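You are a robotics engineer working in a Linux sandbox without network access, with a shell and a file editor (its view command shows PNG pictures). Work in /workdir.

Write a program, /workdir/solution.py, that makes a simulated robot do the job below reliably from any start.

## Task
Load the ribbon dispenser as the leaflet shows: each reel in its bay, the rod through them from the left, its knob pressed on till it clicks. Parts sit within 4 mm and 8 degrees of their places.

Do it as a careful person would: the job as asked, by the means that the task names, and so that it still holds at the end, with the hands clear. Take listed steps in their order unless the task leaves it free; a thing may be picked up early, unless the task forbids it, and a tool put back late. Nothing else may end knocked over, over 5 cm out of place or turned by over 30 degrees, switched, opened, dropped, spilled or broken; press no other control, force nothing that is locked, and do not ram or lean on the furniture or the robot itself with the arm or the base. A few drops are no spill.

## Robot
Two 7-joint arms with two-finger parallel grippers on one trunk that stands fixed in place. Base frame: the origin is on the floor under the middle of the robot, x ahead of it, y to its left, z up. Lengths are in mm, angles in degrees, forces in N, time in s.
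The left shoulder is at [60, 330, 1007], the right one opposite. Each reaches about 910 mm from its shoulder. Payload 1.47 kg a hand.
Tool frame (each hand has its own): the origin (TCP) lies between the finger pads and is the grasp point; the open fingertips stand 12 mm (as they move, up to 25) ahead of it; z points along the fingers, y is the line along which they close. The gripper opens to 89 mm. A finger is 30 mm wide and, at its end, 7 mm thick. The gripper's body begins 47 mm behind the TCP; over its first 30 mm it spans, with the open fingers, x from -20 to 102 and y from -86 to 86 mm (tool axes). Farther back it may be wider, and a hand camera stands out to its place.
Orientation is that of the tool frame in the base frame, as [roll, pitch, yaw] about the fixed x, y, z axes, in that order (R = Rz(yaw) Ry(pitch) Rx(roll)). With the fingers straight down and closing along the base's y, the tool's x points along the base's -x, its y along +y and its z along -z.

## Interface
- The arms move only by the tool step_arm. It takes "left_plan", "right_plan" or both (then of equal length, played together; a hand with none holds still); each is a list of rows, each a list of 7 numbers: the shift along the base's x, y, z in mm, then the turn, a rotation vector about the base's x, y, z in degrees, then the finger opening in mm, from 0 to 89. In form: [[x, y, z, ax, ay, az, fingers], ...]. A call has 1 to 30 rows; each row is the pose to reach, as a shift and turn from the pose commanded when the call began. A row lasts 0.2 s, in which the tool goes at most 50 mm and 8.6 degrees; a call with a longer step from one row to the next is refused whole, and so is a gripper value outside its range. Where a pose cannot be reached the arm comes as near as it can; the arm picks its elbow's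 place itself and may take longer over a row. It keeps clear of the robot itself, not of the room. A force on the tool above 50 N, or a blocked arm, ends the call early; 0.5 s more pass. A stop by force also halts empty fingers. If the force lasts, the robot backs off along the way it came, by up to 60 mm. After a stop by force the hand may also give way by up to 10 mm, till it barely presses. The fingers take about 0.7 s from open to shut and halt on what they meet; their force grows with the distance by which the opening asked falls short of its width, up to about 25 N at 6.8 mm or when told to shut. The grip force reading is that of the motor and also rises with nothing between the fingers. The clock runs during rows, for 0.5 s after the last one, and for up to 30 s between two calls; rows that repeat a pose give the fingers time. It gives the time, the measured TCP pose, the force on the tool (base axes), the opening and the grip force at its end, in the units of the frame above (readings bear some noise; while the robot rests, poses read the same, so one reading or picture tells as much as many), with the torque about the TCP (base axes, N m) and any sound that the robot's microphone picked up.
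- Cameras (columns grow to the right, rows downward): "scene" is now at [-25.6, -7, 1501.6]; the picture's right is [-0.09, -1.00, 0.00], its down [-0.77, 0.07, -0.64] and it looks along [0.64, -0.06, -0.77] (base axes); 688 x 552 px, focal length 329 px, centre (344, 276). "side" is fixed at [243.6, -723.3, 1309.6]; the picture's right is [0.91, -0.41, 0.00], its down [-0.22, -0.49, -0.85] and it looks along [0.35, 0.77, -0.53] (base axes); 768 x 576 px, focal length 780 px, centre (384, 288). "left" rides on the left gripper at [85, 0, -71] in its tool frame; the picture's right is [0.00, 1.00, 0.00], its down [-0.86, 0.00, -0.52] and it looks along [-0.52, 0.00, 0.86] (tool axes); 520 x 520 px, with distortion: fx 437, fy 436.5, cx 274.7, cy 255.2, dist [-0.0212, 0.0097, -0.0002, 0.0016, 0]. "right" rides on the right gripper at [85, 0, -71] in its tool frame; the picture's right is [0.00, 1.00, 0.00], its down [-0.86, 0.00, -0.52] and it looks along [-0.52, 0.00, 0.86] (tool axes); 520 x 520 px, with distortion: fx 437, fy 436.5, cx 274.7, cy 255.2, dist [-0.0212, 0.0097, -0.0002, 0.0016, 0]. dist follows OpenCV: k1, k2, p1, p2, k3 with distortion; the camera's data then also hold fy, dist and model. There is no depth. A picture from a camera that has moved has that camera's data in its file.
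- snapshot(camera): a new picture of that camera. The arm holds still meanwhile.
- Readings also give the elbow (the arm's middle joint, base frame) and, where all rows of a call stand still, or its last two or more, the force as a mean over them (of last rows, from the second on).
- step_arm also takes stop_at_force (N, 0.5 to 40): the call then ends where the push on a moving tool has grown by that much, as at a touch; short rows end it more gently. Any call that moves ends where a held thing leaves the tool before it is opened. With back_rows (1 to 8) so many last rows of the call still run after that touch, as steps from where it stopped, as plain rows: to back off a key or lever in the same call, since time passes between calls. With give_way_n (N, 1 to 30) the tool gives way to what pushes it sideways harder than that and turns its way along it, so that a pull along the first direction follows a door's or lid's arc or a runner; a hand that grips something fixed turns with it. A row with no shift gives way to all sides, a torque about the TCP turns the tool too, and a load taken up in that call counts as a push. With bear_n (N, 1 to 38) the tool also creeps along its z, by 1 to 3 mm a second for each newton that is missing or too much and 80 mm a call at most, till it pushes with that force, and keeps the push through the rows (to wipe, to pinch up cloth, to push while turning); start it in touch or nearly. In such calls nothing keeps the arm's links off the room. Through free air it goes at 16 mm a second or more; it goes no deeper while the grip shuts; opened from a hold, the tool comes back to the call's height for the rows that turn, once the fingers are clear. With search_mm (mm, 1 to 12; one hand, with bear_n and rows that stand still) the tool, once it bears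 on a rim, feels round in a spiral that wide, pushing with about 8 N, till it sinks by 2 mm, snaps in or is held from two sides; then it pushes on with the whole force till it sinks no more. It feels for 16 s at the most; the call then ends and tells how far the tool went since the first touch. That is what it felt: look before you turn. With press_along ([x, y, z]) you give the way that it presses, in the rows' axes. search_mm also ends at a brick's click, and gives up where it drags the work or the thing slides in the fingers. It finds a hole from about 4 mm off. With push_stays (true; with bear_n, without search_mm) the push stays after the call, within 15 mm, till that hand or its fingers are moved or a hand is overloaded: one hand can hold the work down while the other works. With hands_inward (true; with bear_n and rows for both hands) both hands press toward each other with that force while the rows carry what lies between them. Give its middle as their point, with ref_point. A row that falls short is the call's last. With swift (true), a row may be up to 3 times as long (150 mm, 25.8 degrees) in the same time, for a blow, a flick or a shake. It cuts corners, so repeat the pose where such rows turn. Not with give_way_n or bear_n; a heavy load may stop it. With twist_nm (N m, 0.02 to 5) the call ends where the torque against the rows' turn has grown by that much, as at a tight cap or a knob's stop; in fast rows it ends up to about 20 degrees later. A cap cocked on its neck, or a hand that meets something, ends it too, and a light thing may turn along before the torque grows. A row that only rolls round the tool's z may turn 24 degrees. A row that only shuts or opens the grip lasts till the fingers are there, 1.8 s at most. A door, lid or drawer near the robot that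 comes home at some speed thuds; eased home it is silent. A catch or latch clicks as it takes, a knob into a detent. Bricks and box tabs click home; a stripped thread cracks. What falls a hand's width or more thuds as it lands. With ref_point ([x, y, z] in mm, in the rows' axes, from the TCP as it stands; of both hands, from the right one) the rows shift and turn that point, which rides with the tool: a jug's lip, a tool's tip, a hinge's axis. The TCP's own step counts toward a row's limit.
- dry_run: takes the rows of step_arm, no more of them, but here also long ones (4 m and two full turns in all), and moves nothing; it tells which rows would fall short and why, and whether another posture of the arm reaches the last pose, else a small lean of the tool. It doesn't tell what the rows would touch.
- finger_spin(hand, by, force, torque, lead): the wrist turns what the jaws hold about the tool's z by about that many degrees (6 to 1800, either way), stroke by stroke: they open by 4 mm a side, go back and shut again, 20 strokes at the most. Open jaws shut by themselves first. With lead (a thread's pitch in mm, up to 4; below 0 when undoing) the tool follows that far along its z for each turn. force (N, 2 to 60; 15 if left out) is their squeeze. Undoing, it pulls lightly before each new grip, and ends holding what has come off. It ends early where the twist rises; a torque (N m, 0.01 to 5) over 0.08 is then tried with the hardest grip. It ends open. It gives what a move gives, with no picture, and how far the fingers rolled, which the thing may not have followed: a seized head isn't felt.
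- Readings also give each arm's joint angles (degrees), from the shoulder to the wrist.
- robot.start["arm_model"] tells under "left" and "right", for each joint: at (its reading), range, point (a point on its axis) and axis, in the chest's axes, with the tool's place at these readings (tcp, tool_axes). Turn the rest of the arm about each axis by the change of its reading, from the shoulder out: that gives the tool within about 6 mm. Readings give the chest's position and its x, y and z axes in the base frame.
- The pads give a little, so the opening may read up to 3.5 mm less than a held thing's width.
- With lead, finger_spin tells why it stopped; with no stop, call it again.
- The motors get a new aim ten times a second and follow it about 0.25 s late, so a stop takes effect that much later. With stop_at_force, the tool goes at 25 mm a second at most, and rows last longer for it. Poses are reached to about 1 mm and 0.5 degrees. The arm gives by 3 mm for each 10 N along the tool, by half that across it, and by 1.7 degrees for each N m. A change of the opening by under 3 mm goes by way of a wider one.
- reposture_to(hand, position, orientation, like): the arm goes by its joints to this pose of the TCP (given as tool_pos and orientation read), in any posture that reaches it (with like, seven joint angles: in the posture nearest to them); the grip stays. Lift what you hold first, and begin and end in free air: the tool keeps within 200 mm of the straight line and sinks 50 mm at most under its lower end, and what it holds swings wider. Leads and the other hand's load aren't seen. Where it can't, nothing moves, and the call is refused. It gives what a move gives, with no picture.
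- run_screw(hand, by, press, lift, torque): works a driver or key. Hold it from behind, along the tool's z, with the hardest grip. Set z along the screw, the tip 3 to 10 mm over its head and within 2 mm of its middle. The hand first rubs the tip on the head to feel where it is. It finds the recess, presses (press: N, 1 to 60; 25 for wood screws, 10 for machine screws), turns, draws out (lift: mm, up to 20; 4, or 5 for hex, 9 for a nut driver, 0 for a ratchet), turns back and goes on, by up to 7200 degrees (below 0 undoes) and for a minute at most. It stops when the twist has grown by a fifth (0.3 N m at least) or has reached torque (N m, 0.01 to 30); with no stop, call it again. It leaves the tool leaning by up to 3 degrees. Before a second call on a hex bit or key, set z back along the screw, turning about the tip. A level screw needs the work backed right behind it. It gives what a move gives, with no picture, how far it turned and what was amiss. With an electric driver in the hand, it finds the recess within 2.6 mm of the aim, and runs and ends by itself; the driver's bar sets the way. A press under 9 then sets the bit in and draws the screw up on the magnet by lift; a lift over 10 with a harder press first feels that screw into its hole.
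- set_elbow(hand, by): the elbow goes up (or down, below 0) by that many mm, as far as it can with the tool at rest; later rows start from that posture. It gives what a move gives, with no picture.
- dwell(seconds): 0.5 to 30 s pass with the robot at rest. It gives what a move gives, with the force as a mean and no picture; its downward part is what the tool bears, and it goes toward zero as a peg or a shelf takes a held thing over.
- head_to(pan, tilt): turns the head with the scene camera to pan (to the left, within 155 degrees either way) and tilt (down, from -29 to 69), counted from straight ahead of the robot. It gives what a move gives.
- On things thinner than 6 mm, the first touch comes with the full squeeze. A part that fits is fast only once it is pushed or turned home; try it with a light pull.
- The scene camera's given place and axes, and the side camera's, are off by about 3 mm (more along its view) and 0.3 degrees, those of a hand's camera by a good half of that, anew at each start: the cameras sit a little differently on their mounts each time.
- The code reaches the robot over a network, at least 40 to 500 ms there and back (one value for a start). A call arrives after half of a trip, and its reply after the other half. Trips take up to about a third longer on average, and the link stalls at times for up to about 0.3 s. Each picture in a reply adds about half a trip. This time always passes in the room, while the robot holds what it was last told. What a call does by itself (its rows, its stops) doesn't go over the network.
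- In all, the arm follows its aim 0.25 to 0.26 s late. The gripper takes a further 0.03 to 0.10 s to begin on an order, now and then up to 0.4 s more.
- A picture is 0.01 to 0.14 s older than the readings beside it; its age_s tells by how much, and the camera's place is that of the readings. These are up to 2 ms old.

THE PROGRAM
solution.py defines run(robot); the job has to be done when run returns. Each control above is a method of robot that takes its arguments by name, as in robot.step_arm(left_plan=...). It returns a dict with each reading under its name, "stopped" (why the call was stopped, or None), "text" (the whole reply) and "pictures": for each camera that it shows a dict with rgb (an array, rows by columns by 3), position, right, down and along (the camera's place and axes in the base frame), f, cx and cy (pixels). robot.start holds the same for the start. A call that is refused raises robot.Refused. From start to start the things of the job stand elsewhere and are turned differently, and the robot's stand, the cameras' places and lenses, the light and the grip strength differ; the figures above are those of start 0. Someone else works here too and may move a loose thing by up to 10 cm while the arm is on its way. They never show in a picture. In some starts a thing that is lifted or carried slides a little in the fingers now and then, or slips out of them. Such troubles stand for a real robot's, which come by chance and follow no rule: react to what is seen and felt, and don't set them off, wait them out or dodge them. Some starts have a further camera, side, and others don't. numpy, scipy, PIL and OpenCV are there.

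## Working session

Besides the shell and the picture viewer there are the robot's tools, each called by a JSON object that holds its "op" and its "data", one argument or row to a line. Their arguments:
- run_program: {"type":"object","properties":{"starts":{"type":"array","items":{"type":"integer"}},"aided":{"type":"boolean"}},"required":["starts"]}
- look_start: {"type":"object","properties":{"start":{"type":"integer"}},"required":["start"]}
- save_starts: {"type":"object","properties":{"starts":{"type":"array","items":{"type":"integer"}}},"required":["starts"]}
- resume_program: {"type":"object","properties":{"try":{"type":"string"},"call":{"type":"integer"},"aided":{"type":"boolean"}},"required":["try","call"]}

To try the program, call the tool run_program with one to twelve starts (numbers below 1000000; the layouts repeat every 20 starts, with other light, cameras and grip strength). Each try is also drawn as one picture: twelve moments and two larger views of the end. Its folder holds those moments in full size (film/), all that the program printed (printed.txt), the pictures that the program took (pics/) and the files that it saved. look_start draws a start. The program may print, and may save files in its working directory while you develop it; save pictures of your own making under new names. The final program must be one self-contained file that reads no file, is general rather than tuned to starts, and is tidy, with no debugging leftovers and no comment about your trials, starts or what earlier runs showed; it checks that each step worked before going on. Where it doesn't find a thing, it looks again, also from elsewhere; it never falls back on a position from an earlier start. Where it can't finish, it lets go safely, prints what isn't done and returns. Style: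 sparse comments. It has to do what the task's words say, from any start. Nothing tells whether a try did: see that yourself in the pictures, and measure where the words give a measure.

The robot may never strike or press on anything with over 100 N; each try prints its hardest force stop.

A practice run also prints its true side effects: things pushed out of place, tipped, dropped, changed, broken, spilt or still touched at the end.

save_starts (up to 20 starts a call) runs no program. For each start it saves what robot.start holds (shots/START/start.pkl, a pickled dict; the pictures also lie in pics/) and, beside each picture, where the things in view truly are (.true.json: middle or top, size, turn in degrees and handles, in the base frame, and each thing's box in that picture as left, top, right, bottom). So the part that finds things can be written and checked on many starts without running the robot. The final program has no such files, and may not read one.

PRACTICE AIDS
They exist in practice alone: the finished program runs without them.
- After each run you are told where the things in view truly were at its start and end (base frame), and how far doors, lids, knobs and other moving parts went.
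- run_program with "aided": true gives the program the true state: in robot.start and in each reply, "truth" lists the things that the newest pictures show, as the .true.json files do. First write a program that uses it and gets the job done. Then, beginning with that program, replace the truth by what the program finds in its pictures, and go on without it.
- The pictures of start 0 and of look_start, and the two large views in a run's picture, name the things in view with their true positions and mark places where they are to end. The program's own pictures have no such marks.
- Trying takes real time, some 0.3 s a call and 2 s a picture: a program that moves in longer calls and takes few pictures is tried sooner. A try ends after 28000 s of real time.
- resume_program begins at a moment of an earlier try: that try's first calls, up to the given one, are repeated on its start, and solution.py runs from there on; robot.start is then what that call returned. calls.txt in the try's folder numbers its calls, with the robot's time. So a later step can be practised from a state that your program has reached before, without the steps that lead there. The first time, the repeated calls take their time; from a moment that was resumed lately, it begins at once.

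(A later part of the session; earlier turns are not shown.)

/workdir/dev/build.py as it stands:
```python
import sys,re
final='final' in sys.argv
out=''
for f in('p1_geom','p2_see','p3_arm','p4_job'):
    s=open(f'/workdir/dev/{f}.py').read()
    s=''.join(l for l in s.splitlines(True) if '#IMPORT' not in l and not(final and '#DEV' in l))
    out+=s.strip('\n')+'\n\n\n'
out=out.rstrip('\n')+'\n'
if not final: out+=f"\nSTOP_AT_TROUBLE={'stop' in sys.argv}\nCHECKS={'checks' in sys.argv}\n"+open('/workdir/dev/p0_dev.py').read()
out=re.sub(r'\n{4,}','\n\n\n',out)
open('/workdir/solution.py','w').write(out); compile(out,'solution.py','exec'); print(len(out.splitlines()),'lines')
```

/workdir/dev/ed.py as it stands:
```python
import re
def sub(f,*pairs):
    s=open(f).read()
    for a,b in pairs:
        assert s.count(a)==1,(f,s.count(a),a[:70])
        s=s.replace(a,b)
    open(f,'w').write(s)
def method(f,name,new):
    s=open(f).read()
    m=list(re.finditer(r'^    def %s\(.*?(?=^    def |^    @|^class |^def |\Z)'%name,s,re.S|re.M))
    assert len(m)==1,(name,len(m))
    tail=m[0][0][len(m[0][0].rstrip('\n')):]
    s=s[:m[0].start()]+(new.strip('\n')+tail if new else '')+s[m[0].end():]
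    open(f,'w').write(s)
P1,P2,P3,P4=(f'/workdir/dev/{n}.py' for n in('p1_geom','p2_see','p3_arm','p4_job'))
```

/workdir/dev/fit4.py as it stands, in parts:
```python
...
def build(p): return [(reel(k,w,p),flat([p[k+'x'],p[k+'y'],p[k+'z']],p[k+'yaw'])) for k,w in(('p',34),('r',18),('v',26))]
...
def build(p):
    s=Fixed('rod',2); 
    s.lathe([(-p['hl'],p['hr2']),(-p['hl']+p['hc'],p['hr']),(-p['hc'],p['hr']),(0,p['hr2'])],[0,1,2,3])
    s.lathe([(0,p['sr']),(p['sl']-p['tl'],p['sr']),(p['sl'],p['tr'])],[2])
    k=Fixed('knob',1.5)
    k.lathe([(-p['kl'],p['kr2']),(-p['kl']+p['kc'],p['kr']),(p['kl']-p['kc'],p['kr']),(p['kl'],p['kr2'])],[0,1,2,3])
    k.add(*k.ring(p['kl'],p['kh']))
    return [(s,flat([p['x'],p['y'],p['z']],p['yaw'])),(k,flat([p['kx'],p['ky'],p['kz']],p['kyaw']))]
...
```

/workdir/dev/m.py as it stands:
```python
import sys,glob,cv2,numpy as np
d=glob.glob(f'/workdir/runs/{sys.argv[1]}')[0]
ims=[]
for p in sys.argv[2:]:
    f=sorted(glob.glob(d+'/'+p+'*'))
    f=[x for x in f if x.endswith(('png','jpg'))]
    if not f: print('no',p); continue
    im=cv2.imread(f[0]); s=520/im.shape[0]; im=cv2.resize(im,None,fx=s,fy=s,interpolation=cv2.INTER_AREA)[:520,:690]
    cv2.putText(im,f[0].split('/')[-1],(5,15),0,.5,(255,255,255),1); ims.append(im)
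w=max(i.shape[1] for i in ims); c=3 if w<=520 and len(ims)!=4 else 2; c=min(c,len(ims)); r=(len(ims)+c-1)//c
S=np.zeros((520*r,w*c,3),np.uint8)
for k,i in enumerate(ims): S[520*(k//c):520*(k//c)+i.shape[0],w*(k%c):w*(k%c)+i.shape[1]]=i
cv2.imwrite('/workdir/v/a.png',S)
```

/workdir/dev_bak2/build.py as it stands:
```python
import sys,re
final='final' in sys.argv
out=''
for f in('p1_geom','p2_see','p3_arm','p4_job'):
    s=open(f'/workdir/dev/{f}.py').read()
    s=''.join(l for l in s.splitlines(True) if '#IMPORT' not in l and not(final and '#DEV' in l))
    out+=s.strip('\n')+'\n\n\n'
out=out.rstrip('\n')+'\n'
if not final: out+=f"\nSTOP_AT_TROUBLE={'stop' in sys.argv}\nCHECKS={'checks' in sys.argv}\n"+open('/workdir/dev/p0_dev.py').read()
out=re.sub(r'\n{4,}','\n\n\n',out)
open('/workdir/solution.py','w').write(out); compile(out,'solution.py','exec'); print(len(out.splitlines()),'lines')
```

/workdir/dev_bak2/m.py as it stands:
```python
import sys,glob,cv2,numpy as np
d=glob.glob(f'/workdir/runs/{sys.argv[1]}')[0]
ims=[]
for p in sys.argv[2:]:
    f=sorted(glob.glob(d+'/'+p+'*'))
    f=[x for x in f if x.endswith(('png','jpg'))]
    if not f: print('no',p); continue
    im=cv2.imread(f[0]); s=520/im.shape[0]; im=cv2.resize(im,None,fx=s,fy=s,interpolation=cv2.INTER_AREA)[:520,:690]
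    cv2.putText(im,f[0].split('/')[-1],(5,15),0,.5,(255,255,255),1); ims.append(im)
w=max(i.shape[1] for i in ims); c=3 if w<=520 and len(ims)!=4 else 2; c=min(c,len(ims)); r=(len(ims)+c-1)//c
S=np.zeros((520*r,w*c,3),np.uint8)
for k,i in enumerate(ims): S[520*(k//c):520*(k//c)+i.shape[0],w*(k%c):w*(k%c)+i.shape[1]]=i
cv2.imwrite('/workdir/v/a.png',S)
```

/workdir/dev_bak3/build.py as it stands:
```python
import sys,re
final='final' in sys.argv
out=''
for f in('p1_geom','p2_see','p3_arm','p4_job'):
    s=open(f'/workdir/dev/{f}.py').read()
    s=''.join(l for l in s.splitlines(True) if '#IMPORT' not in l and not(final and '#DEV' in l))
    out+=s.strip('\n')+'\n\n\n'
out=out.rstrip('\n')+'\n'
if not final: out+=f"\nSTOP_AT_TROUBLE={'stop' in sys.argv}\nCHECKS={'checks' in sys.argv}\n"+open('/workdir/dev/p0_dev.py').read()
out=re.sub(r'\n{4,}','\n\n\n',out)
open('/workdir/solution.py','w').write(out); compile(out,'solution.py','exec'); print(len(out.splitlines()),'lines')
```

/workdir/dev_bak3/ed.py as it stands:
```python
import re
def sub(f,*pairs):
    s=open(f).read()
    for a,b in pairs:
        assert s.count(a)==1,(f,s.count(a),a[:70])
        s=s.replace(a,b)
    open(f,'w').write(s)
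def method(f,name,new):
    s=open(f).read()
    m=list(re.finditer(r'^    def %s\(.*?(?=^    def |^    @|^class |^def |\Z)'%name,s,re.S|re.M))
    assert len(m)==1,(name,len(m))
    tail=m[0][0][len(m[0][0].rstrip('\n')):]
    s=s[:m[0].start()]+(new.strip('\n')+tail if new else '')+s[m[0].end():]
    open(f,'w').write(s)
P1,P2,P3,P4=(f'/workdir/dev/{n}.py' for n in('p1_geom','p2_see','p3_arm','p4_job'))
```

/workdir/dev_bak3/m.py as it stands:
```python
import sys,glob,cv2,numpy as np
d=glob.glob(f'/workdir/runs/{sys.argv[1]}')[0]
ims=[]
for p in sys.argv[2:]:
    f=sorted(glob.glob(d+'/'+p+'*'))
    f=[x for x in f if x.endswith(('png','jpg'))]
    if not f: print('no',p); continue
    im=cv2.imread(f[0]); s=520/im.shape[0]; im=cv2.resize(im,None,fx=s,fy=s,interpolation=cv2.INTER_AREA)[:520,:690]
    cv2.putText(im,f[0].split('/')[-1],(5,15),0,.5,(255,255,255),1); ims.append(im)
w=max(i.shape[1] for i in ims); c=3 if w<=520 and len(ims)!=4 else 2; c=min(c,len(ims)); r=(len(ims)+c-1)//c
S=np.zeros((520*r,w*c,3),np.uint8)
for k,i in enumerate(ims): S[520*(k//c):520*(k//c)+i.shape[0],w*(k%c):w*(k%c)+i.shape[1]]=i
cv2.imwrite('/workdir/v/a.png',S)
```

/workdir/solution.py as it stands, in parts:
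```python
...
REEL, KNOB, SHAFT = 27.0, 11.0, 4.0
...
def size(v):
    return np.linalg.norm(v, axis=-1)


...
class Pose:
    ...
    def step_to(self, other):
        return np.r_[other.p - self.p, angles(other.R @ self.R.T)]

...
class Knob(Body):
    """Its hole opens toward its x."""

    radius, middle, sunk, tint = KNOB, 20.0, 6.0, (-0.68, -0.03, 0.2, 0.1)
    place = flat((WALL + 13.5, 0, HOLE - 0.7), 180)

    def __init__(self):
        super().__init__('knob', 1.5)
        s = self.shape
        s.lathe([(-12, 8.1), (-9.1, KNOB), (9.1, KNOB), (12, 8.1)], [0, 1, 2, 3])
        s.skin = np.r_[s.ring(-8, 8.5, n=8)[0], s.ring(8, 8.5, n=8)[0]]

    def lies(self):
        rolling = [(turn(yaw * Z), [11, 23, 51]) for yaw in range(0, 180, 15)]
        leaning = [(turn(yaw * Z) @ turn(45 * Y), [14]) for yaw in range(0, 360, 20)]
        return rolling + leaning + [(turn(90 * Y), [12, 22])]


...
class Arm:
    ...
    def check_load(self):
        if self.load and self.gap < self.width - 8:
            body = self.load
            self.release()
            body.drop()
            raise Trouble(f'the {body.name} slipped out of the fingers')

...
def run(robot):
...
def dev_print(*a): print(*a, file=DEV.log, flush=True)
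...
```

```bash
cd /workdir && grep -v "^track\|snapshot" runs/015_start19/log.txt | cut -c1-190 | awk '/TROUBLE/{n++} n<3' | head -120
```

```text
  3 714.6 left n3 [ 0.  0.  0.  0.  0.  0. 89.]  -> [350.1, 429.9, 1029.9] F [-0.09, 0.15, 0.12] gap 88.7 J [  1 137 -90]  
  4 715.5 reposture_to   cpu 0
  5 717.0 reposture_to   cpu 0
  6 718.1 head_to   cpu 0
leaflet leaflet [855.75   3.4  740.  ] yaw -90.09 pitch -0.00 match [0.79]  
  9 725.4 left n17 [ 152.3 -364.8 -139.5    0.8   -0.   -59.8   89. ]  -> [502.0, 65.0, 890.3] F [0.36, -0.09, -0.01] gap 88.7 J [ 24 113 -93]  
  12 733.6 left n17 [-152.2  364.9  139.7   -0.9    0.    59.8   89. ]  -> [348.4, 431.4, 1030.6] F [0.0, 0.03, 0.09] gap 88.7 J [  0 137 -90]  
  15 740.0 left n18 [ 198.3 -366.3 -139.9    0.8    0.6   20.    89. ]  -> [548.5, 64.2, 889.0] F [0.2, -0.19, 0.12] gap 88.7 J [ 29 102 -12]  
  18 748.5 left n18 [-198.   365.7  140.3   -0.7   -0.5  -20.    89. ]  -> [350.7, 431.7, 1030.2] F [-0.21, 0.06, 0.14] gap 88.7 J [  0 137 -89]  
  19 755.4 right n30 [ 256.   274.9 -124.6    0.5    1.1 -169.8   89. ]  -> [605.9, -154.4, 905.2] F [0.3, -0.2, -0.1] gap 88.3 J [ 32  98 127]  
  20 758.0 right n9 [ 30.3  32.5 -14.7   0.1  -0.1 -20.1  89. ]  -> [635.6, -123.3, 890.2] F [-0.2, 0.05, 0.0] gap 88.3 J [ 26  87 149]  
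likeliest [1.72 1.04]
search stand [667.48 -82.52 738.91] yaw -99.42 pitch 0.00 match [0.51]  ([666.0, -80.0, 774.0], -99.0, 0)
  23 768.0 right n30 [-260.7 -279.8  127.    -0.7   -1.   173.    89. ]  -> [376.0, -402.9, 1017.4] F [0.0, -0.3, -0.2] gap 88.3 J [  9 136 -71]  
  24 770.3 right n8 [-25.4 -27.2  12.4   0.1  -0.   16.8  89. ]  -> [349.9, -429.3, 1030.9] F [-0.28, -0.16, 0.1] gap 88.3 J [  3 137 -90]  
  25 776.0 left n24 [ 274.4 -524.4 -159.    -3.   -22.2  -22.4   89. ]  -> [625.6, -94.4, 871.5] F [0.18, -0.3, -0.28] gap 88.7 J [ 27  84 -31]  
likeliest [1.5  0.98]
search stand [664.6  -79.32 742.85] yaw -99.46 pitch -0.00 match [0.5]  ([666.0, -80.0, 774.0], -99.0, 0)
  28 784.1 left n18 [ 41.8  12.6  12.4 -15.   17.1  59.7  89. ]  -> [666.8, -82.3, 884.0] F [-0.04, 0.37, 0.07] gap 88.7 J [20 56 12]  
  31 794.8 left n30 [-68.6  46.   -9.1 -14.2  22.  124.3  89. ]  -> [598.3, -35.4, 873.9] F [0.6, 0.0, -1.5] gap 88.7 J [  3  84 123]  
  32 797.0 left n7 [59.7  1.5 -0.3 -0.7 -0.1  4.1 89. ]  -> [654.4, -34.8, 874.9] F [0.16, -0.08, 0.12] gap 88.7 J [  2  68 125]  
likeliest [4.63 2.69]
calibrate [-0.21 -0.88  2.68  0.14 -0.11  0.01] [0.5  0.42 0.48] stand [666.23 -79.44 740.  ] yaw -99.59 pitch 0.00 match [0.5  0.41 0.47]  ([666.0, -80.0, 774.0], -99.0, 0)
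  35 808.6 left n30 [-284.   430.9  144.1    5.1  -13.2 -157.    89. ]  -> [373.4, 394.7, 1017.1] F [-0.6, 1.0, -0.6] gap 88.7 J [-12 137 -62]  
  36 810.8 left n7 [-22.2  33.7  11.3  -0.7  -0.4 -12.3  89. ]  -> [351.9, 429.4, 1030.1] F [0.29, 0.27, -0.17] gap 88.7 J [-17 137 -78]  
  39 817.4 right n20 [ 316.3  350.2 -172.4   -0.1   -0.1   10.6   89. ]  -> [666.0, -80.0, 857.7] F [0.19, 0.33, -0.06] gap 88.3 J [ 22  72 -49]  
  42 820.6 right n4 [ -2.2   2.6 -40.2   0.1  -0.1   0.1  89. ]  -> [663.9, -76.4, 817.7] F [0.29, 0.18, -0.42] gap 88.3 J [ 21  76 -48]  
  43 823.1 right n9 [  0.   0. -35.   0.   0.   0.  89.] 5 -> [663.4, -76.5, 782.5] F [-0.2, 0.1, 0.2] gap 88.3 J [ 20  77 -48]  
  44 824.8 right n3 [0. 0. 0. 0. 0. 0. 0.]  -> [663.9, -77.5, 783.6] F [0.51, -1.0, 1.25] gap 60.0 J [ 20  77 -48]  
  45 828.3 right n14 [-5.9 76.8  8.3 -0.1  0.1  9.5  0. ]  -> [658.7, -1.1, 790.2] F [0.07, 0.09, -4.69] gap 60.0 J [ 21  63 -52]  {'heard': 'thud, thud'}
  46 829.6 right n3 [ 0.  0. -4.  0.  0.  0.  0.] 3.0 -> [658.5, 0.0, 786.7] F [0.7, 0.3, -4.4] gap 60.0 J [ 21  63 -52]  
  47 831.2 right n16 [ 0.  0. -9.  0.  0.  0.  0.] 1.8 -> [658.7, -0.1, 784.1] F [-0.1, 0.1, -5.1] gap 60.0 J [ 21  63 -52] stopped in row 4 (right hand): the force on the tool changed by as
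  49 833.7 right n3 [ 0.  -1.  -0.2 -0.  -0.1 -0.   0. ]  -> [658.6, -1.1, 783.9] F [-0.19, -0.24, -4.01] gap 60.0 J [ 21  64 -52]  
  50 835.1 right n3 [ 0.  0.  0.  0.  0.  0. 80.]  -> [658.6, -1.0, 783.9] F [-0.04, -0.02, -0.73] gap 79.6 J [ 21  64 -52]  
  51 836.9 right n5 [ 0.   0.  66.7 -0.   0.   0.  80. ]  -> [659.5, -2.5, 852.4] F [-0.21, -0.15, -0.08] gap 79.6 J [ 22  60 -53]  
  52 839.7 right n10 [-23.6  29.2  39.6  -0.9  -0.5  40.   89. ]  -> [635.0, 28.1, 891.2] F [0.08, 0.19, -0.13] gap 88.8 J [ 29  60 -88]  
  55 848.5 right n24 [ 24.3 -29.  -10.1  13.6  -2.4 -99.6  89. ]  -> [659.0, -1.4, 880.8] F [0.06, -0.08, 0.2] gap 88.8 J [12 80  4]  
  58 858.5 right n29 [  -6.1  -26.3   -2.9    8.7   12.3 -129.5   89. ]  -> [653.8, -27.2, 877.1] F [0.05, 0.05, 0.0] gap 88.8 J [-12  68 122]  
likeliest [3.89 2.57]
calibrate [ 2.66  1.12  0.4  -0.2  -0.    0.27] [0.49 0.45 0.4 ] stand [658.8   -2.88 740.  ] yaw -90.45 pitch 0.00 match [0.46 0.42 0.58]  ([659.0, -3.0, 774.0], -90.0, 0)
  61 870.2 right n30 [-290.7 -385.6  146.    -0.3   -1.2  162.8   89. ]  -> [360.5, -412.9, 1023.2] F [0.2, 0.6, 0.2] gap 88.8 J [-26 137 -62]  
  62 871.9 right n5 [-12.8 -17.    6.4   0.   -0.    7.2  89. ]  -> [348.5, -429.4, 1029.3] F [-0.48, 0.19, -0.29] gap 88.8 J [-28 137 -70]  
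  63 873.5 reposture_to   cpu 27
  68 882.3 left n22 [ 343.1 -387.8 -150.2   -3.1  -22.2  -22.5   89. ]  -> [694.2, 40.8, 878.9] F [0.28, -0.2, -0.18] gap 88.7 J [  1  91 -63]  
search knob [746.29  60.85 750.2 ] yaw 75.59 pitch -1.20 match [0.56]  ([746.0, 60.0, 751.0], -15.0, 90)
  71 889.6 left n20 [ 26.5   5.  -41.5  26.5   9.9 -53.8  89. ]  -> [721.0, 46.5, 838.1] F [-0.09, -0.33, -0.28] gap 88.7 J [   9   56 -116]  
hole -0.16 knob [745.81  60.06 751.45] yaw 75.20 pitch -1.29 match [0.58]  ([746.0, 60.0, 751.0], -15.0, 90)
  74 903.3 left n30 [-44.1  16.2  12.5 -23.9   0.  124.4  44. ]  -> [677.7, 61.9, 851.1] F [0.2, 0.1, 0.7] gap 44.2 J [-9 81 -6]  
  75 905.8 left n9 [61.1  1.2  0.1 -0.5 -1.3  9.  44. ]  -> [739.3, 66.6, 852.9] F [0.65, -0.35, -0.06] gap 44.2 J [-10  60   2]  
  76 907.9 left n7 [ -0.7  -1.4 -33.8   0.    0.    0.   44. ] 6 -> [737.1, 63.0, 817.7] F [0.7, 0.0, 0.3] gap 44.2 J [-10  62   2]  
TROUBLE the knob is not where it was
  79 910.8 left n3 [-0.4 -0.3  0.1  0.1  0.  -0.  44. ]  -> [736.5, 63.4, 818.0] F [-0.25, -0.09, 0.01] gap 44.2 J [-10  62   2]  
  80 912.1 right n3 [-0.2 -0.1  0.2  0.   0.   0.  89. ]  -> [349.3, -430.2, 1030.1] F [-0.28, 0.04, 0.05] gap 88.8 J [  1 137 -90]  
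  81 913.6 left n4 [ 0.   0.  42.9  0.   0.  -0.  44. ]  -> [737.7, 64.6, 860.5] F [-0.51, -0.09, -0.03] gap 44.2 J [-10  60   3]  
  82 919.0 left n22 [-387.5  366.   169.3    7.8    6.8  -55.2   44. ]  -> [350.0, 426.9, 1028.9] F [-0.08, -0.1, -0.13] gap 44.2 J [-23 137 -74]  
  83 920.5 reposture_to   cpu 35
  84 925.7 right n22 [ 285.6  455.5 -139.1   -0.9   -0.2   60.    89. ]  -> [636.0, 26.1, 892.2] F [0.26, 0.27, -0.06] gap 88.8 J [ 24  60 -89]  
verify 0.0 rod [658.9   63.66 791.5 ] yaw -90.40 pitch 0.00 match [0.08] ('local', array([-66.5,   0. ,  51.5]), array([57.3,  0. ,  0. ])) ([295.0, 190.0, 8.0], -113.0, 93)
  87 934.3 right n20 [ 28.8 -21.8   4.3  13.1  -0.  -79.6  89. ]  -> [664.9, 3.9, 895.9] F [0.01, 0.04, 0.21] gap 88.8 J [ 13  75 -20]  
verify 0.0 rod [658.5   64.05 791.5 ] yaw -90.11 pitch 0.00 match [0.05] ('local', array([-66.5,   0. ,  51.5]), array([57.3,  0. ,  0. ])) ([295.0, 190.0, 8.0], -113.0, 93)
  90 945.2 right n30 [ -23.3  -34.7   -4.4    7.4   13.8 -157.    89. ]  -> [641.2, -30.6, 890.3] F [0.4, -0.2, 0.4] gap 88.8 J [-18  70 128]  
  91 947.3 right n7 [ -1.8  -2.7  -0.3   0.8  -0.3 -12.3  89. ]  -> [639.1, -33.3, 890.7] F [0.04, -0.09, -0.34] gap 88.8 J [-20  73 139]  
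verify 0.0 rod [659.1   63.49 791.5 ] yaw -90.42 pitch -0.00 match [0.1] ('local', array([-66.5,   0. ,  51.5]), array([57.3,  0. ,  0. ])) ([295.0, 190.0, 8.0], -113.0, 93)
TROUBLE not in place: rod
  94 952.4 left n3 [-0.2  0.1  0.2  0.   0.   0.  44. ]  -> [349.8, 430.0, 1029.8] F [0.15, 0.11, 0.41] gap 44.2 J [  1 137 -90]  
  95 953.7 right n3 [-0.3  0.1 -0.3 -0.   0.1  0.1 89. ]  -> [639.1, -33.3, 890.7] F [0.03, -0.18, -0.27] gap 88.8 J [-20  73 139]  
  96 960.8 right n30 [ -2.3  40.2   0.4   0.1   0.1 172.   89. ]  -> [635.7, 5.9, 891.3] F [-0.3, -0.7, -0.6] gap 88.8 J [ 11  63 -18]  
  97 965.5 right n20 [-1.  18.2  0.2 -0.   0.  77.8 89. ]  -> [634.9, 24.1, 891.1] F [0.1, 0.02, -0.08] gap 88.8 J [ 24  62 -89]  
verify 0.2 red reel [657.98  31.52 789.46] yaw -90.49 pitch 0.20 match [0.66] ('local', array([-34.22,  -0.76,  49.46]), array([57.3 , -0.07,  0.2 ])) ([658.0, 31.0, 788.0], 180.0, 90)
verify 0.5 pink reel [658.72   1.07 789.06] yaw -90.68 pitch 0.42 match [0.7] ('local', array([-3.77,  0.19, 49.06]), array([57.29, -0.26,  0.42])) ([659.0, 1.0, 788.0], 180.0, 90)
verify 0.0 purple reel [658.28 -33.3  789.5 ] yaw -90.42 pitch 0.00 match [0.05] ('local', array([30.6,  0. , 49.5]), array([57.3,  0. ,  0. ])) ([689.0, -166.0, 766.0], 171.0, 90)
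  100 974.8 right n20 [ 29.5 -20.6   4.8  13.1   0.1 -79.6  89. ]  -> [665.1, 4.2, 894.7] F [0.17, 0.07, 0.24] gap 88.8 J [ 12  75 -20]  
verify 0.0 purple reel [658.52 -33.14 789.5 ] yaw -90.17 pitch 0.00 match [0.08] ('local', array([30.6,  0. , 49.5]), array([57.3,  0. ,  0. ])) ([689.0, -166.0, 766.0], 171.0, 90)
  103 985.8 right n30 [ -23.2  -35.    -3.9    7.5   13.8 -157.    89. ]  -> [642.3, -31.2, 891.7] F [0.6, 0.4, -0.5] gap 88.8 J [-18  71 128]  
  104 987.9 right n7 [ -1.8  -2.7  -0.3   0.8  -0.3 -12.3  89. ]  -> [639.8, -33.6, 892.4] F [0.23, 0.15, 0.02] gap 88.8 J [-20  73 139]  
verify 0.0 purple reel [658.45 -33.78 789.5 ] yaw -90.41 pitch -0.00 match [0.06] ('local', array([30.6,  0. , 49.5]), array([57.3,  0. ,  0. ])) ([689.0, -166.0, 766.0], 171.0, 90)
```

```bash
cd /workdir && ls runs/015_start19 | grep -E "^o0(22|34|41|54|78|73)"; python dev/m.py 015_start19 o022 o034 o041 o054 o073 o078; awk '$1>=38 && $1<=47' runs/015_start19/log.txt | grep "^  " | cut -c1-250; grep -A2 "^  41 \|^  78 " runs/015_start19/log.txt | cut -c1-200
```

```text
o022_004_track_stand.jpg
o022_005_search_stand.jpg
o034_009_track_stand.jpg
o034_010_calibrate_stand.jpg
o034_011_calibrate_stand.jpg
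o041_012_track_stand.jpg
o054_013_track_stand.jpg
o073_019_track_knob.jpg
o073_020_hole_knob.jpg
o078_021_track_knob.jpg
  38 None snapshot scene {'taken': ''} cpu 19
  39 817.4 right n20 [ 316.3  350.2 -172.4   -0.1   -0.1   10.6   89. ]  -> [666.0, -80.0, 857.7] F [0.19, 0.33, -0.06] gap 88.3 J [ 22  72 -49]  
  41 None snapshot right {'taken': ''} cpu 19
  42 820.6 right n4 [ -2.2   2.6 -40.2   0.1  -0.1   0.1  89. ]  -> [663.9, -76.4, 817.7] F [0.29, 0.18, -0.42] gap 88.3 J [ 21  76 -48]  
  43 823.1 right n9 [  0.   0. -35.   0.   0.   0.  89.] 5 -> [663.4, -76.5, 782.5] F [-0.2, 0.1, 0.2] gap 88.3 J [ 20  77 -48]  
  44 824.8 right n3 [0. 0. 0. 0. 0. 0. 0.]  -> [663.9, -77.5, 783.6] F [0.51, -1.0, 1.25] gap 60.0 J [ 20  77 -48]  
  45 828.3 right n14 [-5.9 76.8  8.3 -0.1  0.1  9.5  0. ]  -> [658.7, -1.1, 790.2] F [0.07, 0.09, -4.69] gap 60.0 J [ 21  63 -52]  {'heard': 'thud, thud'}
  46 829.6 right n3 [ 0.  0. -4.  0.  0.  0.  0.] 3.0 -> [658.5, 0.0, 786.7] F [0.7, 0.3, -4.4] gap 60.0 J [ 21  63 -52]  
  47 831.2 right n16 [ 0.  0. -9.  0.  0.  0.  0.] 1.8 -> [658.7, -0.1, 784.1] F [-0.1, 0.1, -5.1] gap 60.0 J [ 21  63 -52] stopped in row 4 (right hand): the force on the tool changed by as much as was asked; the commanded pose now lies on the row's
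  41 None snapshot right {'taken': ''} cpu 19
track stand [663.95 -77.11 739.64] yaw -99.47 pitch 0.00 match [0.51]  ([666.0, -80.0, 774.0], -99.0, 0)
  42 820.6 right n4 [ -2.2   2.6 -40.2   0.1  -0.1   0.1  89. ]  -> [663.9, -76.4, 817.7] F [0.29, 0.18, -0.42] gap 88.3 J [ 21  76 -48]  
--
  78 None snapshot left {'taken': ''} cpu 35
track knob [746.01  59.81 752.18] yaw 76.61 pitch -6.23 match [0.4]  ([746.0, 60.0, 751.0], -15.0, 90)
TROUBLE the knob is not where it was
```

View /workdir/v/a.png

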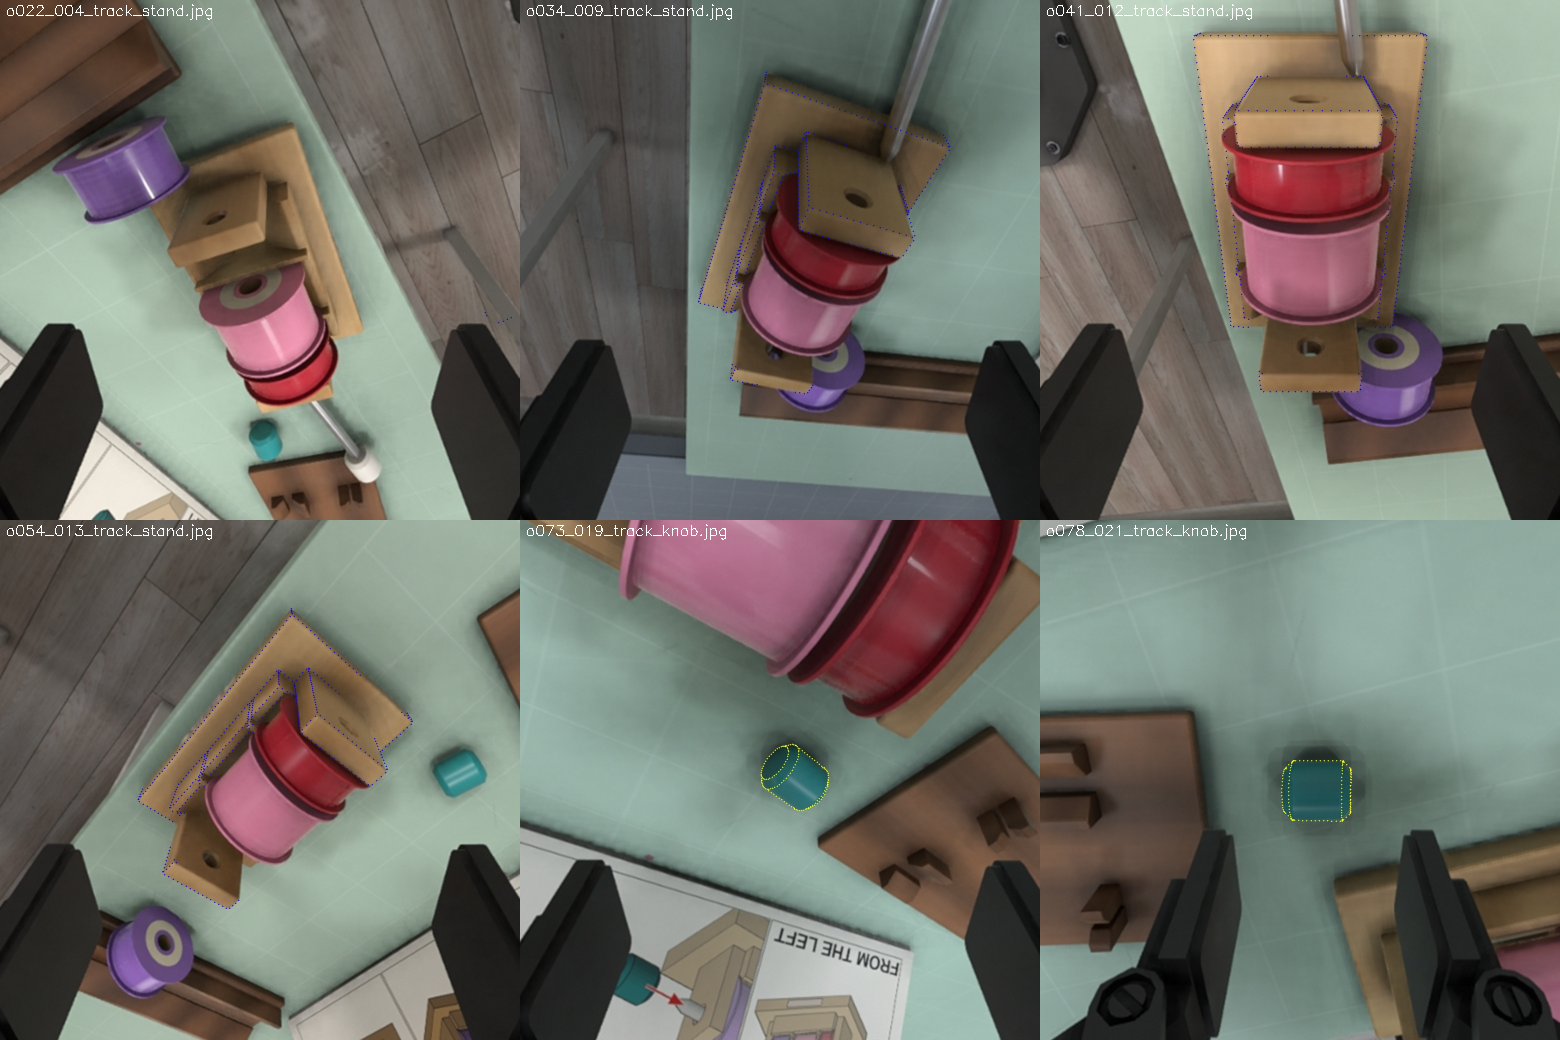

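```bash
cd /workdir/dev && python - <<'E'
from ed import *
sub(P1,('''    radius, middle, sunk, tint = KNOB, 20.0, 6.0, (-0.68, -0.03, 0.2, 0.1)
''','''    radius, middle, sunk, sure, tint = KNOB, 20.0, 6.0, 0.36, (-0.68, -0.03, 0.2, 0.1)
'''))
E
cat > chaos.py <<'E'
import sys,subprocess
subprocess.run(['python','/workdir/dev/build.py'])
plan=eval(sys.argv[1])
open('/workdir/solution.py','a').write(f'''
DROPS = collections.Counter({plan}); RNG = np.random.default_rng(int(time.time() * 1000) % 2 ** 31)
_play = Arm.play
def play(self, poses, **stops):
    b = self.load
    if b and not stops and len(poses) > 6 and DROPS[b.name.split()[0]] > 0 and size(poses[-1].p - poses[0].p) > 60 and RNG.random() < 0.75:
        DROPS[b.name.split()[0]] -= 1
        k = int(RNG.integers(1, min(len(poses) - 3, 22)))
        part = poses[:k + 3] + [poses[k + 2]] * 4
        rows = [[*map(float, self.aim.step_to(p)), self.width + 12 if k <= i < k + 3 else 0] for i, p in enumerate(part)]
        self.link('step_arm', **{{f'{{self.name}}_plan': rows}})
        dev_print('CHAOS', b.name, poses[k].p)
        self.aim = self.pose
        self.link('dwell', seconds=1.0)
        self.check_load()
        return False
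    return _play(self, poses, **stops)
Arm.play = play
''')
E
python chaos.py "dict(knob=3)"
```

```text
1574 lines
```

{"op": "run_program", "data": {
  "starts": [19,3,16,1,5,9],
  "aided": true
}}

```text
start 19: the program ran to its end; ended at 1358 s after 593 calls; force stops 0; side effects: none; picture: runs/016_start19/film.png
truly, at the start (base frame, mm): ribbon dispenser stand middle [699.0, -42.0, 774.0], turned -136.0 degrees; satin ribbon reel middle [750.0, -219.0, 777.0], turned -180.0 degrees; satin ribbon reel middle [681.0, -220.0, 777.0], turned -180.0 degrees; satin ribbon reel middle [807.0, -219.0, 777.0], turned -180.0 degrees; dispenser rod middle [730.0, 205.0, 766.0], turned -70.0 degrees; rod knob middle [772.0, 149.0, 764.0], turned 74.0 degrees; rod rest middle [756.0, 195.0, 753.0], turned -103.0 degrees; letter peg middle [570.0, 530.0, 767.0], turned -90.0 degrees
truly, at the end (base frame, mm): ribbon dispenser stand middle [676.0, -23.0, 774.0], turned -86.0 degrees; satin ribbon reel middle [674.0, 11.0, 789.0], turned 4.0 degrees; satin ribbon reel middle [676.0, -19.0, 789.0], turned 4.0 degrees; satin ribbon reel middle [678.0, -54.0, 789.0], turned 4.0 degrees; dispenser rod middle [675.0, -19.0, 791.0], turned -176.0 degrees; rod knob middle [680.0, -91.0, 791.0], turned -176.0 degrees; letter peg middle [570.0, 530.0, 767.0], turned -90.0 degrees; letter peg middle [625.0, 530.0, 767.0], turned -90.0 degrees; letter rack middle [625.0, 530.0, 750.0], turned -90.0 degrees; letter peg middle [680.0, 530.0, 767.0], turned -90.0 degrees
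While threading the rod: the rod slipped out of the fingers.
While pressing the knob on: the knob slipped out of the fingers.
While pressing the knob on: no hand can grip the knob.
While pressing the knob on: the knob holds fast.
While checking: not in place: knob.
While pressing the knob on: the knob slipped out of the fingers.
While pressing the knob on: the knob is not where it was.
While pressing the knob on: the knob slipped out of the fingers.
While pressing the knob on: the knob cannot be gripped as planned.
The dispenser is loaded.

start 3: the program ran to its end; ended at 763 s after 346 calls; force stops 0; side effects: none; picture: runs/016_start3/film.png
truly, at the start (base frame, mm): ribbon dispenser stand middle [702.0, 37.0, 774.0], turned 73.0 degrees; satin ribbon reel middle [679.0, -148.0, 777.0], turned -180.0 degrees; satin ribbon reel middle [610.0, -148.0, 777.0], turned -180.0 degrees; satin ribbon reel middle [736.0, -148.0, 777.0], turned -180.0 degrees; dispenser rod middle [667.0, 273.0, 766.0], turned -35.0 degrees; rod knob middle [734.0, 252.0, 764.0], turned 110.0 degrees; letter peg middle [520.0, 530.0, 767.0], turned -90.0 degrees; letter peg middle [575.0, 530.0, 767.0], turned -90.0 degrees; peg holder middle [575.0, 715.0, 758.0], turned -90.0 degrees; letter rack middle [575.0, 530.0, 750.0], turned -90.0 degrees; spool cradle middle [667.0, -148.0, 752.0], turned 0.0 degrees; letter peg middle [630.0, 530.0, 767.0], turned -90.0 degrees; letter peg middle [520.0, 900.0, 767.0], turned -90.0 degrees; stamp handle middle [675.0, 715.0, 790.0], turned -90.0 degrees; letter peg middle [575.0, 900.0, 767.0], turned -90.0 degrees; handle rest middle [675.0, 715.0, 749.0], turned -90.0 degrees
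truly, at the end (base frame, mm): ribbon dispenser stand middle [641.0, 2.0, 774.0], turned -90.0 degrees; satin ribbon reel middle [641.0, 36.0, 789.0], turned 179.0 degrees; satin ribbon reel middle [641.0, 6.0, 789.0], turned -180.0 degrees; satin ribbon reel middle [641.0, -29.0, 789.0], turned -180.0 degrees; dispenser rod middle [640.0, 5.0, 791.0], turned -180.0 degrees; rod knob middle [641.0, -66.0, 791.0], turned 0.0 degrees; letter peg middle [520.0, 530.0, 767.0], turned -90.0 degrees; letter peg middle [575.0, 530.0, 767.0], turned -90.0 degrees; letter rack middle [575.0, 530.0, 750.0], turned -90.0 degrees; letter peg middle [630.0, 530.0, 767.0], turned -90.0 degrees
While pressing the knob on: the knob slipped out of the fingers.
The dispenser is loaded.

start 16: the program ran to its end; ended at 1276 s after 603 calls; force stops 0; side effects: none; picture: runs/016_start16/film.png
truly, at the start (base frame, mm): ribbon dispenser stand middle [677.0, -28.0, 774.0], turned -53.0 degrees; satin ribbon reel middle [684.0, -276.0, 777.0], turned -158.0 degrees; satin ribbon reel middle [620.0, -301.0, 777.0], turned -158.0 degrees; satin ribbon reel middle [737.0, -255.0, 777.0], turned -158.0 degrees; dispenser rod middle [658.0, 244.0, 766.0], turned -61.0 degrees; rod knob middle [709.0, 196.0, 764.0], turned 84.0 degrees; peg holder middle [575.0, 665.0, 758.0], turned -90.0 degrees; letter peg middle [520.0, 850.0, 767.0], turned -90.0 degrees; letter peg middle [520.0, 480.0, 767.0], turned -90.0 degrees; stamp handle middle [675.0, 665.0, 790.0], turned -90.0 degrees; letter peg middle [575.0, 850.0, 767.0], turned -90.0 degrees; letter peg middle [575.0, 480.0, 767.0], turned -90.0 degrees; letter rack middle [575.0, 850.0, 750.0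], turned -90.0 degrees; handle rest middle [675.0, 665.0, 749.0], turned -90.0 degrees; letter rack middle [575.0, 480.0, 750.0], turned -90.0 degrees; letter peg middle [630.0, 850.0, 767.0], turned -90.0 degrees
truly, at the end (base frame, mm): ribbon dispenser stand middle [634.0, 0.0, 774.0], turned -90.0 degrees; satin ribbon reel middle [634.0, 34.0, 789.0], turned 0.0 degrees; satin ribbon reel middle [634.0, 3.0, 789.0], turned 180.0 degrees; satin ribbon reel middle [634.0, -31.0, 789.0], turned 180.0 degrees; dispenser rod middle [634.0, 3.0, 791.0], turned 180.0 degrees; rod knob middle [634.0, -68.0, 791.0], turned 0.0 degrees; letter peg middle [520.0, 480.0, 767.0], turned -90.0 degrees; letter peg middle [575.0, 480.0, 767.0], turned -90.0 degrees; letter rack middle [575.0, 480.0, 750.0], turned -90.0 degrees; letter peg middle [630.0, 480.0, 767.0], turned -90.0 degrees; peg holder middle [575.0, 665.0, 758.0], turned -90.0 degrees
While loading the red reel: the red reel slipped out of the fingers.
While pressing the knob on: the knob slipped out of the fingers.
While pressing the knob on: the fingers met something at the knob.
While pressing the knob on: the left arm was stopped.
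While pressing the knob on: the left arm was stopped on its way.
While pressing the knob on: the knob slipped out of the fingers.
While pressing the knob on: the knob slipped out of the fingers.
While pressing the knob on: the stand is not where it was.
While pressing the knob on: the stand is not where it was.
The dispenser is loaded.

start 1: the program ran to its end; ended at 657 s after 314 calls; force stops 0; side effects: none; picture: runs/016_start1/film.png
truly, at the start (base frame, mm): ribbon dispenser stand middle [538.0, 12.0, 774.0], turned 77.0 degrees; satin ribbon reel middle [536.0, -290.0, 777.0], turned -169.0 degrees; satin ribbon reel middle [468.0, -303.0, 777.0], turned -169.0 degrees; satin ribbon reel middle [592.0, -279.0, 777.0], turned -169.0 degrees; dispenser rod middle [476.0, 249.0, 766.0], turned -60.0 degrees; rod knob middle [528.0, 202.0, 764.0], turned 85.0 degrees; rod rest middle [504.0, 244.0, 753.0], turned -93.0 degrees; spool cradle middle [524.0, -292.0, 752.0], turned 11.0 degrees; leaflet middle [734.0, 26.0, 873.0], turned -87.0 degrees; letter peg middle [425.0, 480.0, 767.0], turned -90.0 degrees; letter peg middle [480.0, 480.0, 767.0], turned -90.0 degrees; letter peg middle [370.0, 480.0, 767.0], turned -90.0 degrees; letter rack middle [425.0, 480.0, 750.0], turned -90.0 degrees
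truly, at the end (base frame, mm): ribbon dispenser stand middle [529.0, 19.0, 774.0], turned -90.0 degrees; satin ribbon reel middle [529.0, 53.0, 789.0], turned -180.0 degrees; satin ribbon reel middle [529.0, 23.0, 789.0], turned -180.0 degrees; satin ribbon reel middle [530.0, -12.0, 789.0], turned -179.0 degrees; dispenser rod middle [529.0, 23.0, 791.0], turned -180.0 degrees; rod knob middle [529.0, -48.0, 791.0], turned 0.0 degrees; letter peg middle [370.0, 480.0, 767.0], turned -90.0 degrees; letter peg middle [425.0, 480.0, 767.0], turned -90.0 degrees; letter rack middle [425.0, 480.0, 750.0], turned -90.0 degrees; letter peg middle [480.0, 480.0, 767.0], turned -90.0 degrees; spool cradle middle [524.0, -292.0, 752.0], turned 11.0 degrees; peg holder middle [425.0, 665.0, 758.0], turned -90.0 degrees; rod rest middle [503.0, 244.0, 753.0], turned -93.0 degrees; stamp handle middle [525.0, 665.0, 790.0], turned -90.0 degrees; handle rest middle [525.0, 665.0, 749.0], turned -90.0 degrees
While setting the stand: the stand is not where it was.
The dispenser is loaded.

start 5: the program ran to its end; ended at 1065 s after 464 calls; force stops 0; side effects: none; picture: runs/016_start5/film.png
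truly, at the start (base frame, mm): ribbon dispenser stand middle [628.0, -166.0, 774.0], turned -122.0 degrees; satin ribbon reel middle [652.0, -305.0, 777.0], turned -180.0 degrees; satin ribbon reel middle [583.0, -305.0, 777.0], turned -180.0 degrees; satin ribbon reel middle [709.0, -305.0, 777.0], turned -180.0 degrees; dispenser rod middle [593.0, 96.0, 766.0], turned -46.0 degrees; rod knob middle [655.0, 63.0, 764.0], turned 99.0 degrees; rod rest middle [621.0, 98.0, 753.0], turned -78.0 degrees; letter peg middle [470.0, 430.0, 767.0], turned -90.0 degrees; letter peg middle [525.0, 430.0, 767.0], turned -90.0 degrees; letter rack middle [525.0, 430.0, 750.0], turned -90.0 degrees; letter peg middle [580.0, 430.0, 767.0], turned -90.0 degrees
truly, at the end (base frame, mm): ribbon dispenser stand middle [583.0, -90.0, 774.0], turned -90.0 degrees; satin ribbon reel middle [582.0, -56.0, 789.0], turned -180.0 degrees; satin ribbon reel middle [583.0, -86.0, 789.0], turned -180.0 degrees; satin ribbon reel middle [583.0, -121.0, 789.0], turned -180.0 degrees; dispenser rod middle [582.0, -87.0, 791.0], turned -180.0 degrees; rod knob middle [583.0, -158.0, 791.0], turned 0.0 degrees; letter peg middle [470.0, 430.0, 767.0], turned -90.0 degrees; letter peg middle [525.0, 430.0, 767.0], turned -90.0 degrees; letter rack middle [525.0, 430.0, 750.0], turned -90.0 degrees; letter peg middle [580.0, 430.0, 767.0], turned -90.0 degrees; peg holder middle [525.0, 615.0, 758.0], turned -90.0 degrees; stamp handle middle [625.0, 615.0, 790.0], turned -90.0 degrees; spool cradle middle [640.0, -304.0, 752.0], turned 0.0 degrees; handle rest middle [625.0, 615.0, 749.0], turned -90.0 degrees
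While setting the stand: the stand is not where it was.
While pressing the knob on: the knob slipped out of the fingers.
While pressing the knob on: the stand is not where it was.
While pressing the knob on: the stand is not where it was.
While pressing the knob on: the knob slipped out of the fingers.
The dispenser is loaded.

start 9: the program ran to its end; ended at 1085 s after 424 calls; force stops 0; side effects: none; picture: runs/016_start9/film.png
truly, at the start (base frame, mm): ribbon dispenser stand middle [596.0, -70.0, 774.0], turned -5.0 degrees; satin ribbon reel middle [600.0, -243.0, 777.0], turned -176.0 degrees; satin ribbon reel middle [531.0, -248.0, 777.0], turned -176.0 degrees; satin ribbon reel middle [657.0, -239.0, 777.0], turned -176.0 degrees; dispenser rod middle [577.0, 221.0, 766.0], turned -55.0 degrees; rod knob middle [633.0, 178.0, 764.0], turned 89.0 degrees; rod rest middle [606.0, 218.0, 753.0], turned -88.0 degrees; spool cradle middle [588.0, -244.0, 752.0], turned 4.0 degrees; letter peg middle [420.0, 480.0, 767.0], turned -90.0 degrees; letter peg middle [475.0, 480.0, 767.0], turned -90.0 degrees; letter peg middle [530.0, 480.0, 767.0], turned -90.0 degrees; leaflet middle [794.0, -45.0, 873.0], turned -90.0 degrees; letter rack middle [475.0, 480.0, 750.0], turned -90.0 degrees
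truly, at the end (base frame, mm): ribbon dispenser stand middle [582.0, -56.0, 774.0], turned -90.0 degrees; satin ribbon reel middle [582.0, -22.0, 789.0], turned -180.0 degrees; satin ribbon reel middle [582.0, -52.0, 789.0], turned -180.0 degrees; satin ribbon reel middle [583.0, -87.0, 789.0], turned -180.0 degrees; dispenser rod middle [582.0, -53.0, 791.0], turned -180.0 degrees; rod knob middle [546.0, -1.0, 765.0], turned 125.0 degrees; letter peg middle [420.0, 480.0, 767.0], turned -90.0 degrees; letter peg middle [475.0, 480.0, 767.0], turned -90.0 degrees; letter rack middle [475.0, 480.0, 750.0], turned -90.0 degrees; letter peg middle [530.0, 480.0, 767.0], turned -90.0 degrees; peg holder middle [475.0, 665.0, 758.0], turned -90.0 degrees; stamp handle middle [575.0, 665.0, 790.0], turned -90.0 degrees; spool cradle middle [588.0, -244.0, 752.0], turned 4.0 degrees; handle rest middle [575.0, 665.0, 749.0], turned -90.0 degrees; rod rest middle [605.0, 218.0, 753.0], turned -88.0 degrees
While pressing the knob on: the knob slipped out of the fingers.
While pressing the knob on: the knob is not where it was.
While pressing the knob on: no hand can grip the knob.
While pressing the knob on: no hand can grip the knob.
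While pressing the knob on: no hand can grip the knob.
While pressing the knob on: no hand can grip the knob.
While pressing the knob on: no hand can grip the knob.
While pressing the knob on: no hand can grip the knob.
While pressing the knob on: no hand can grip the knob.
While pressing the knob on: no hand can grip the knob.
Stopped, since no hand can grip the knob. Not done: pressing the knob on
```

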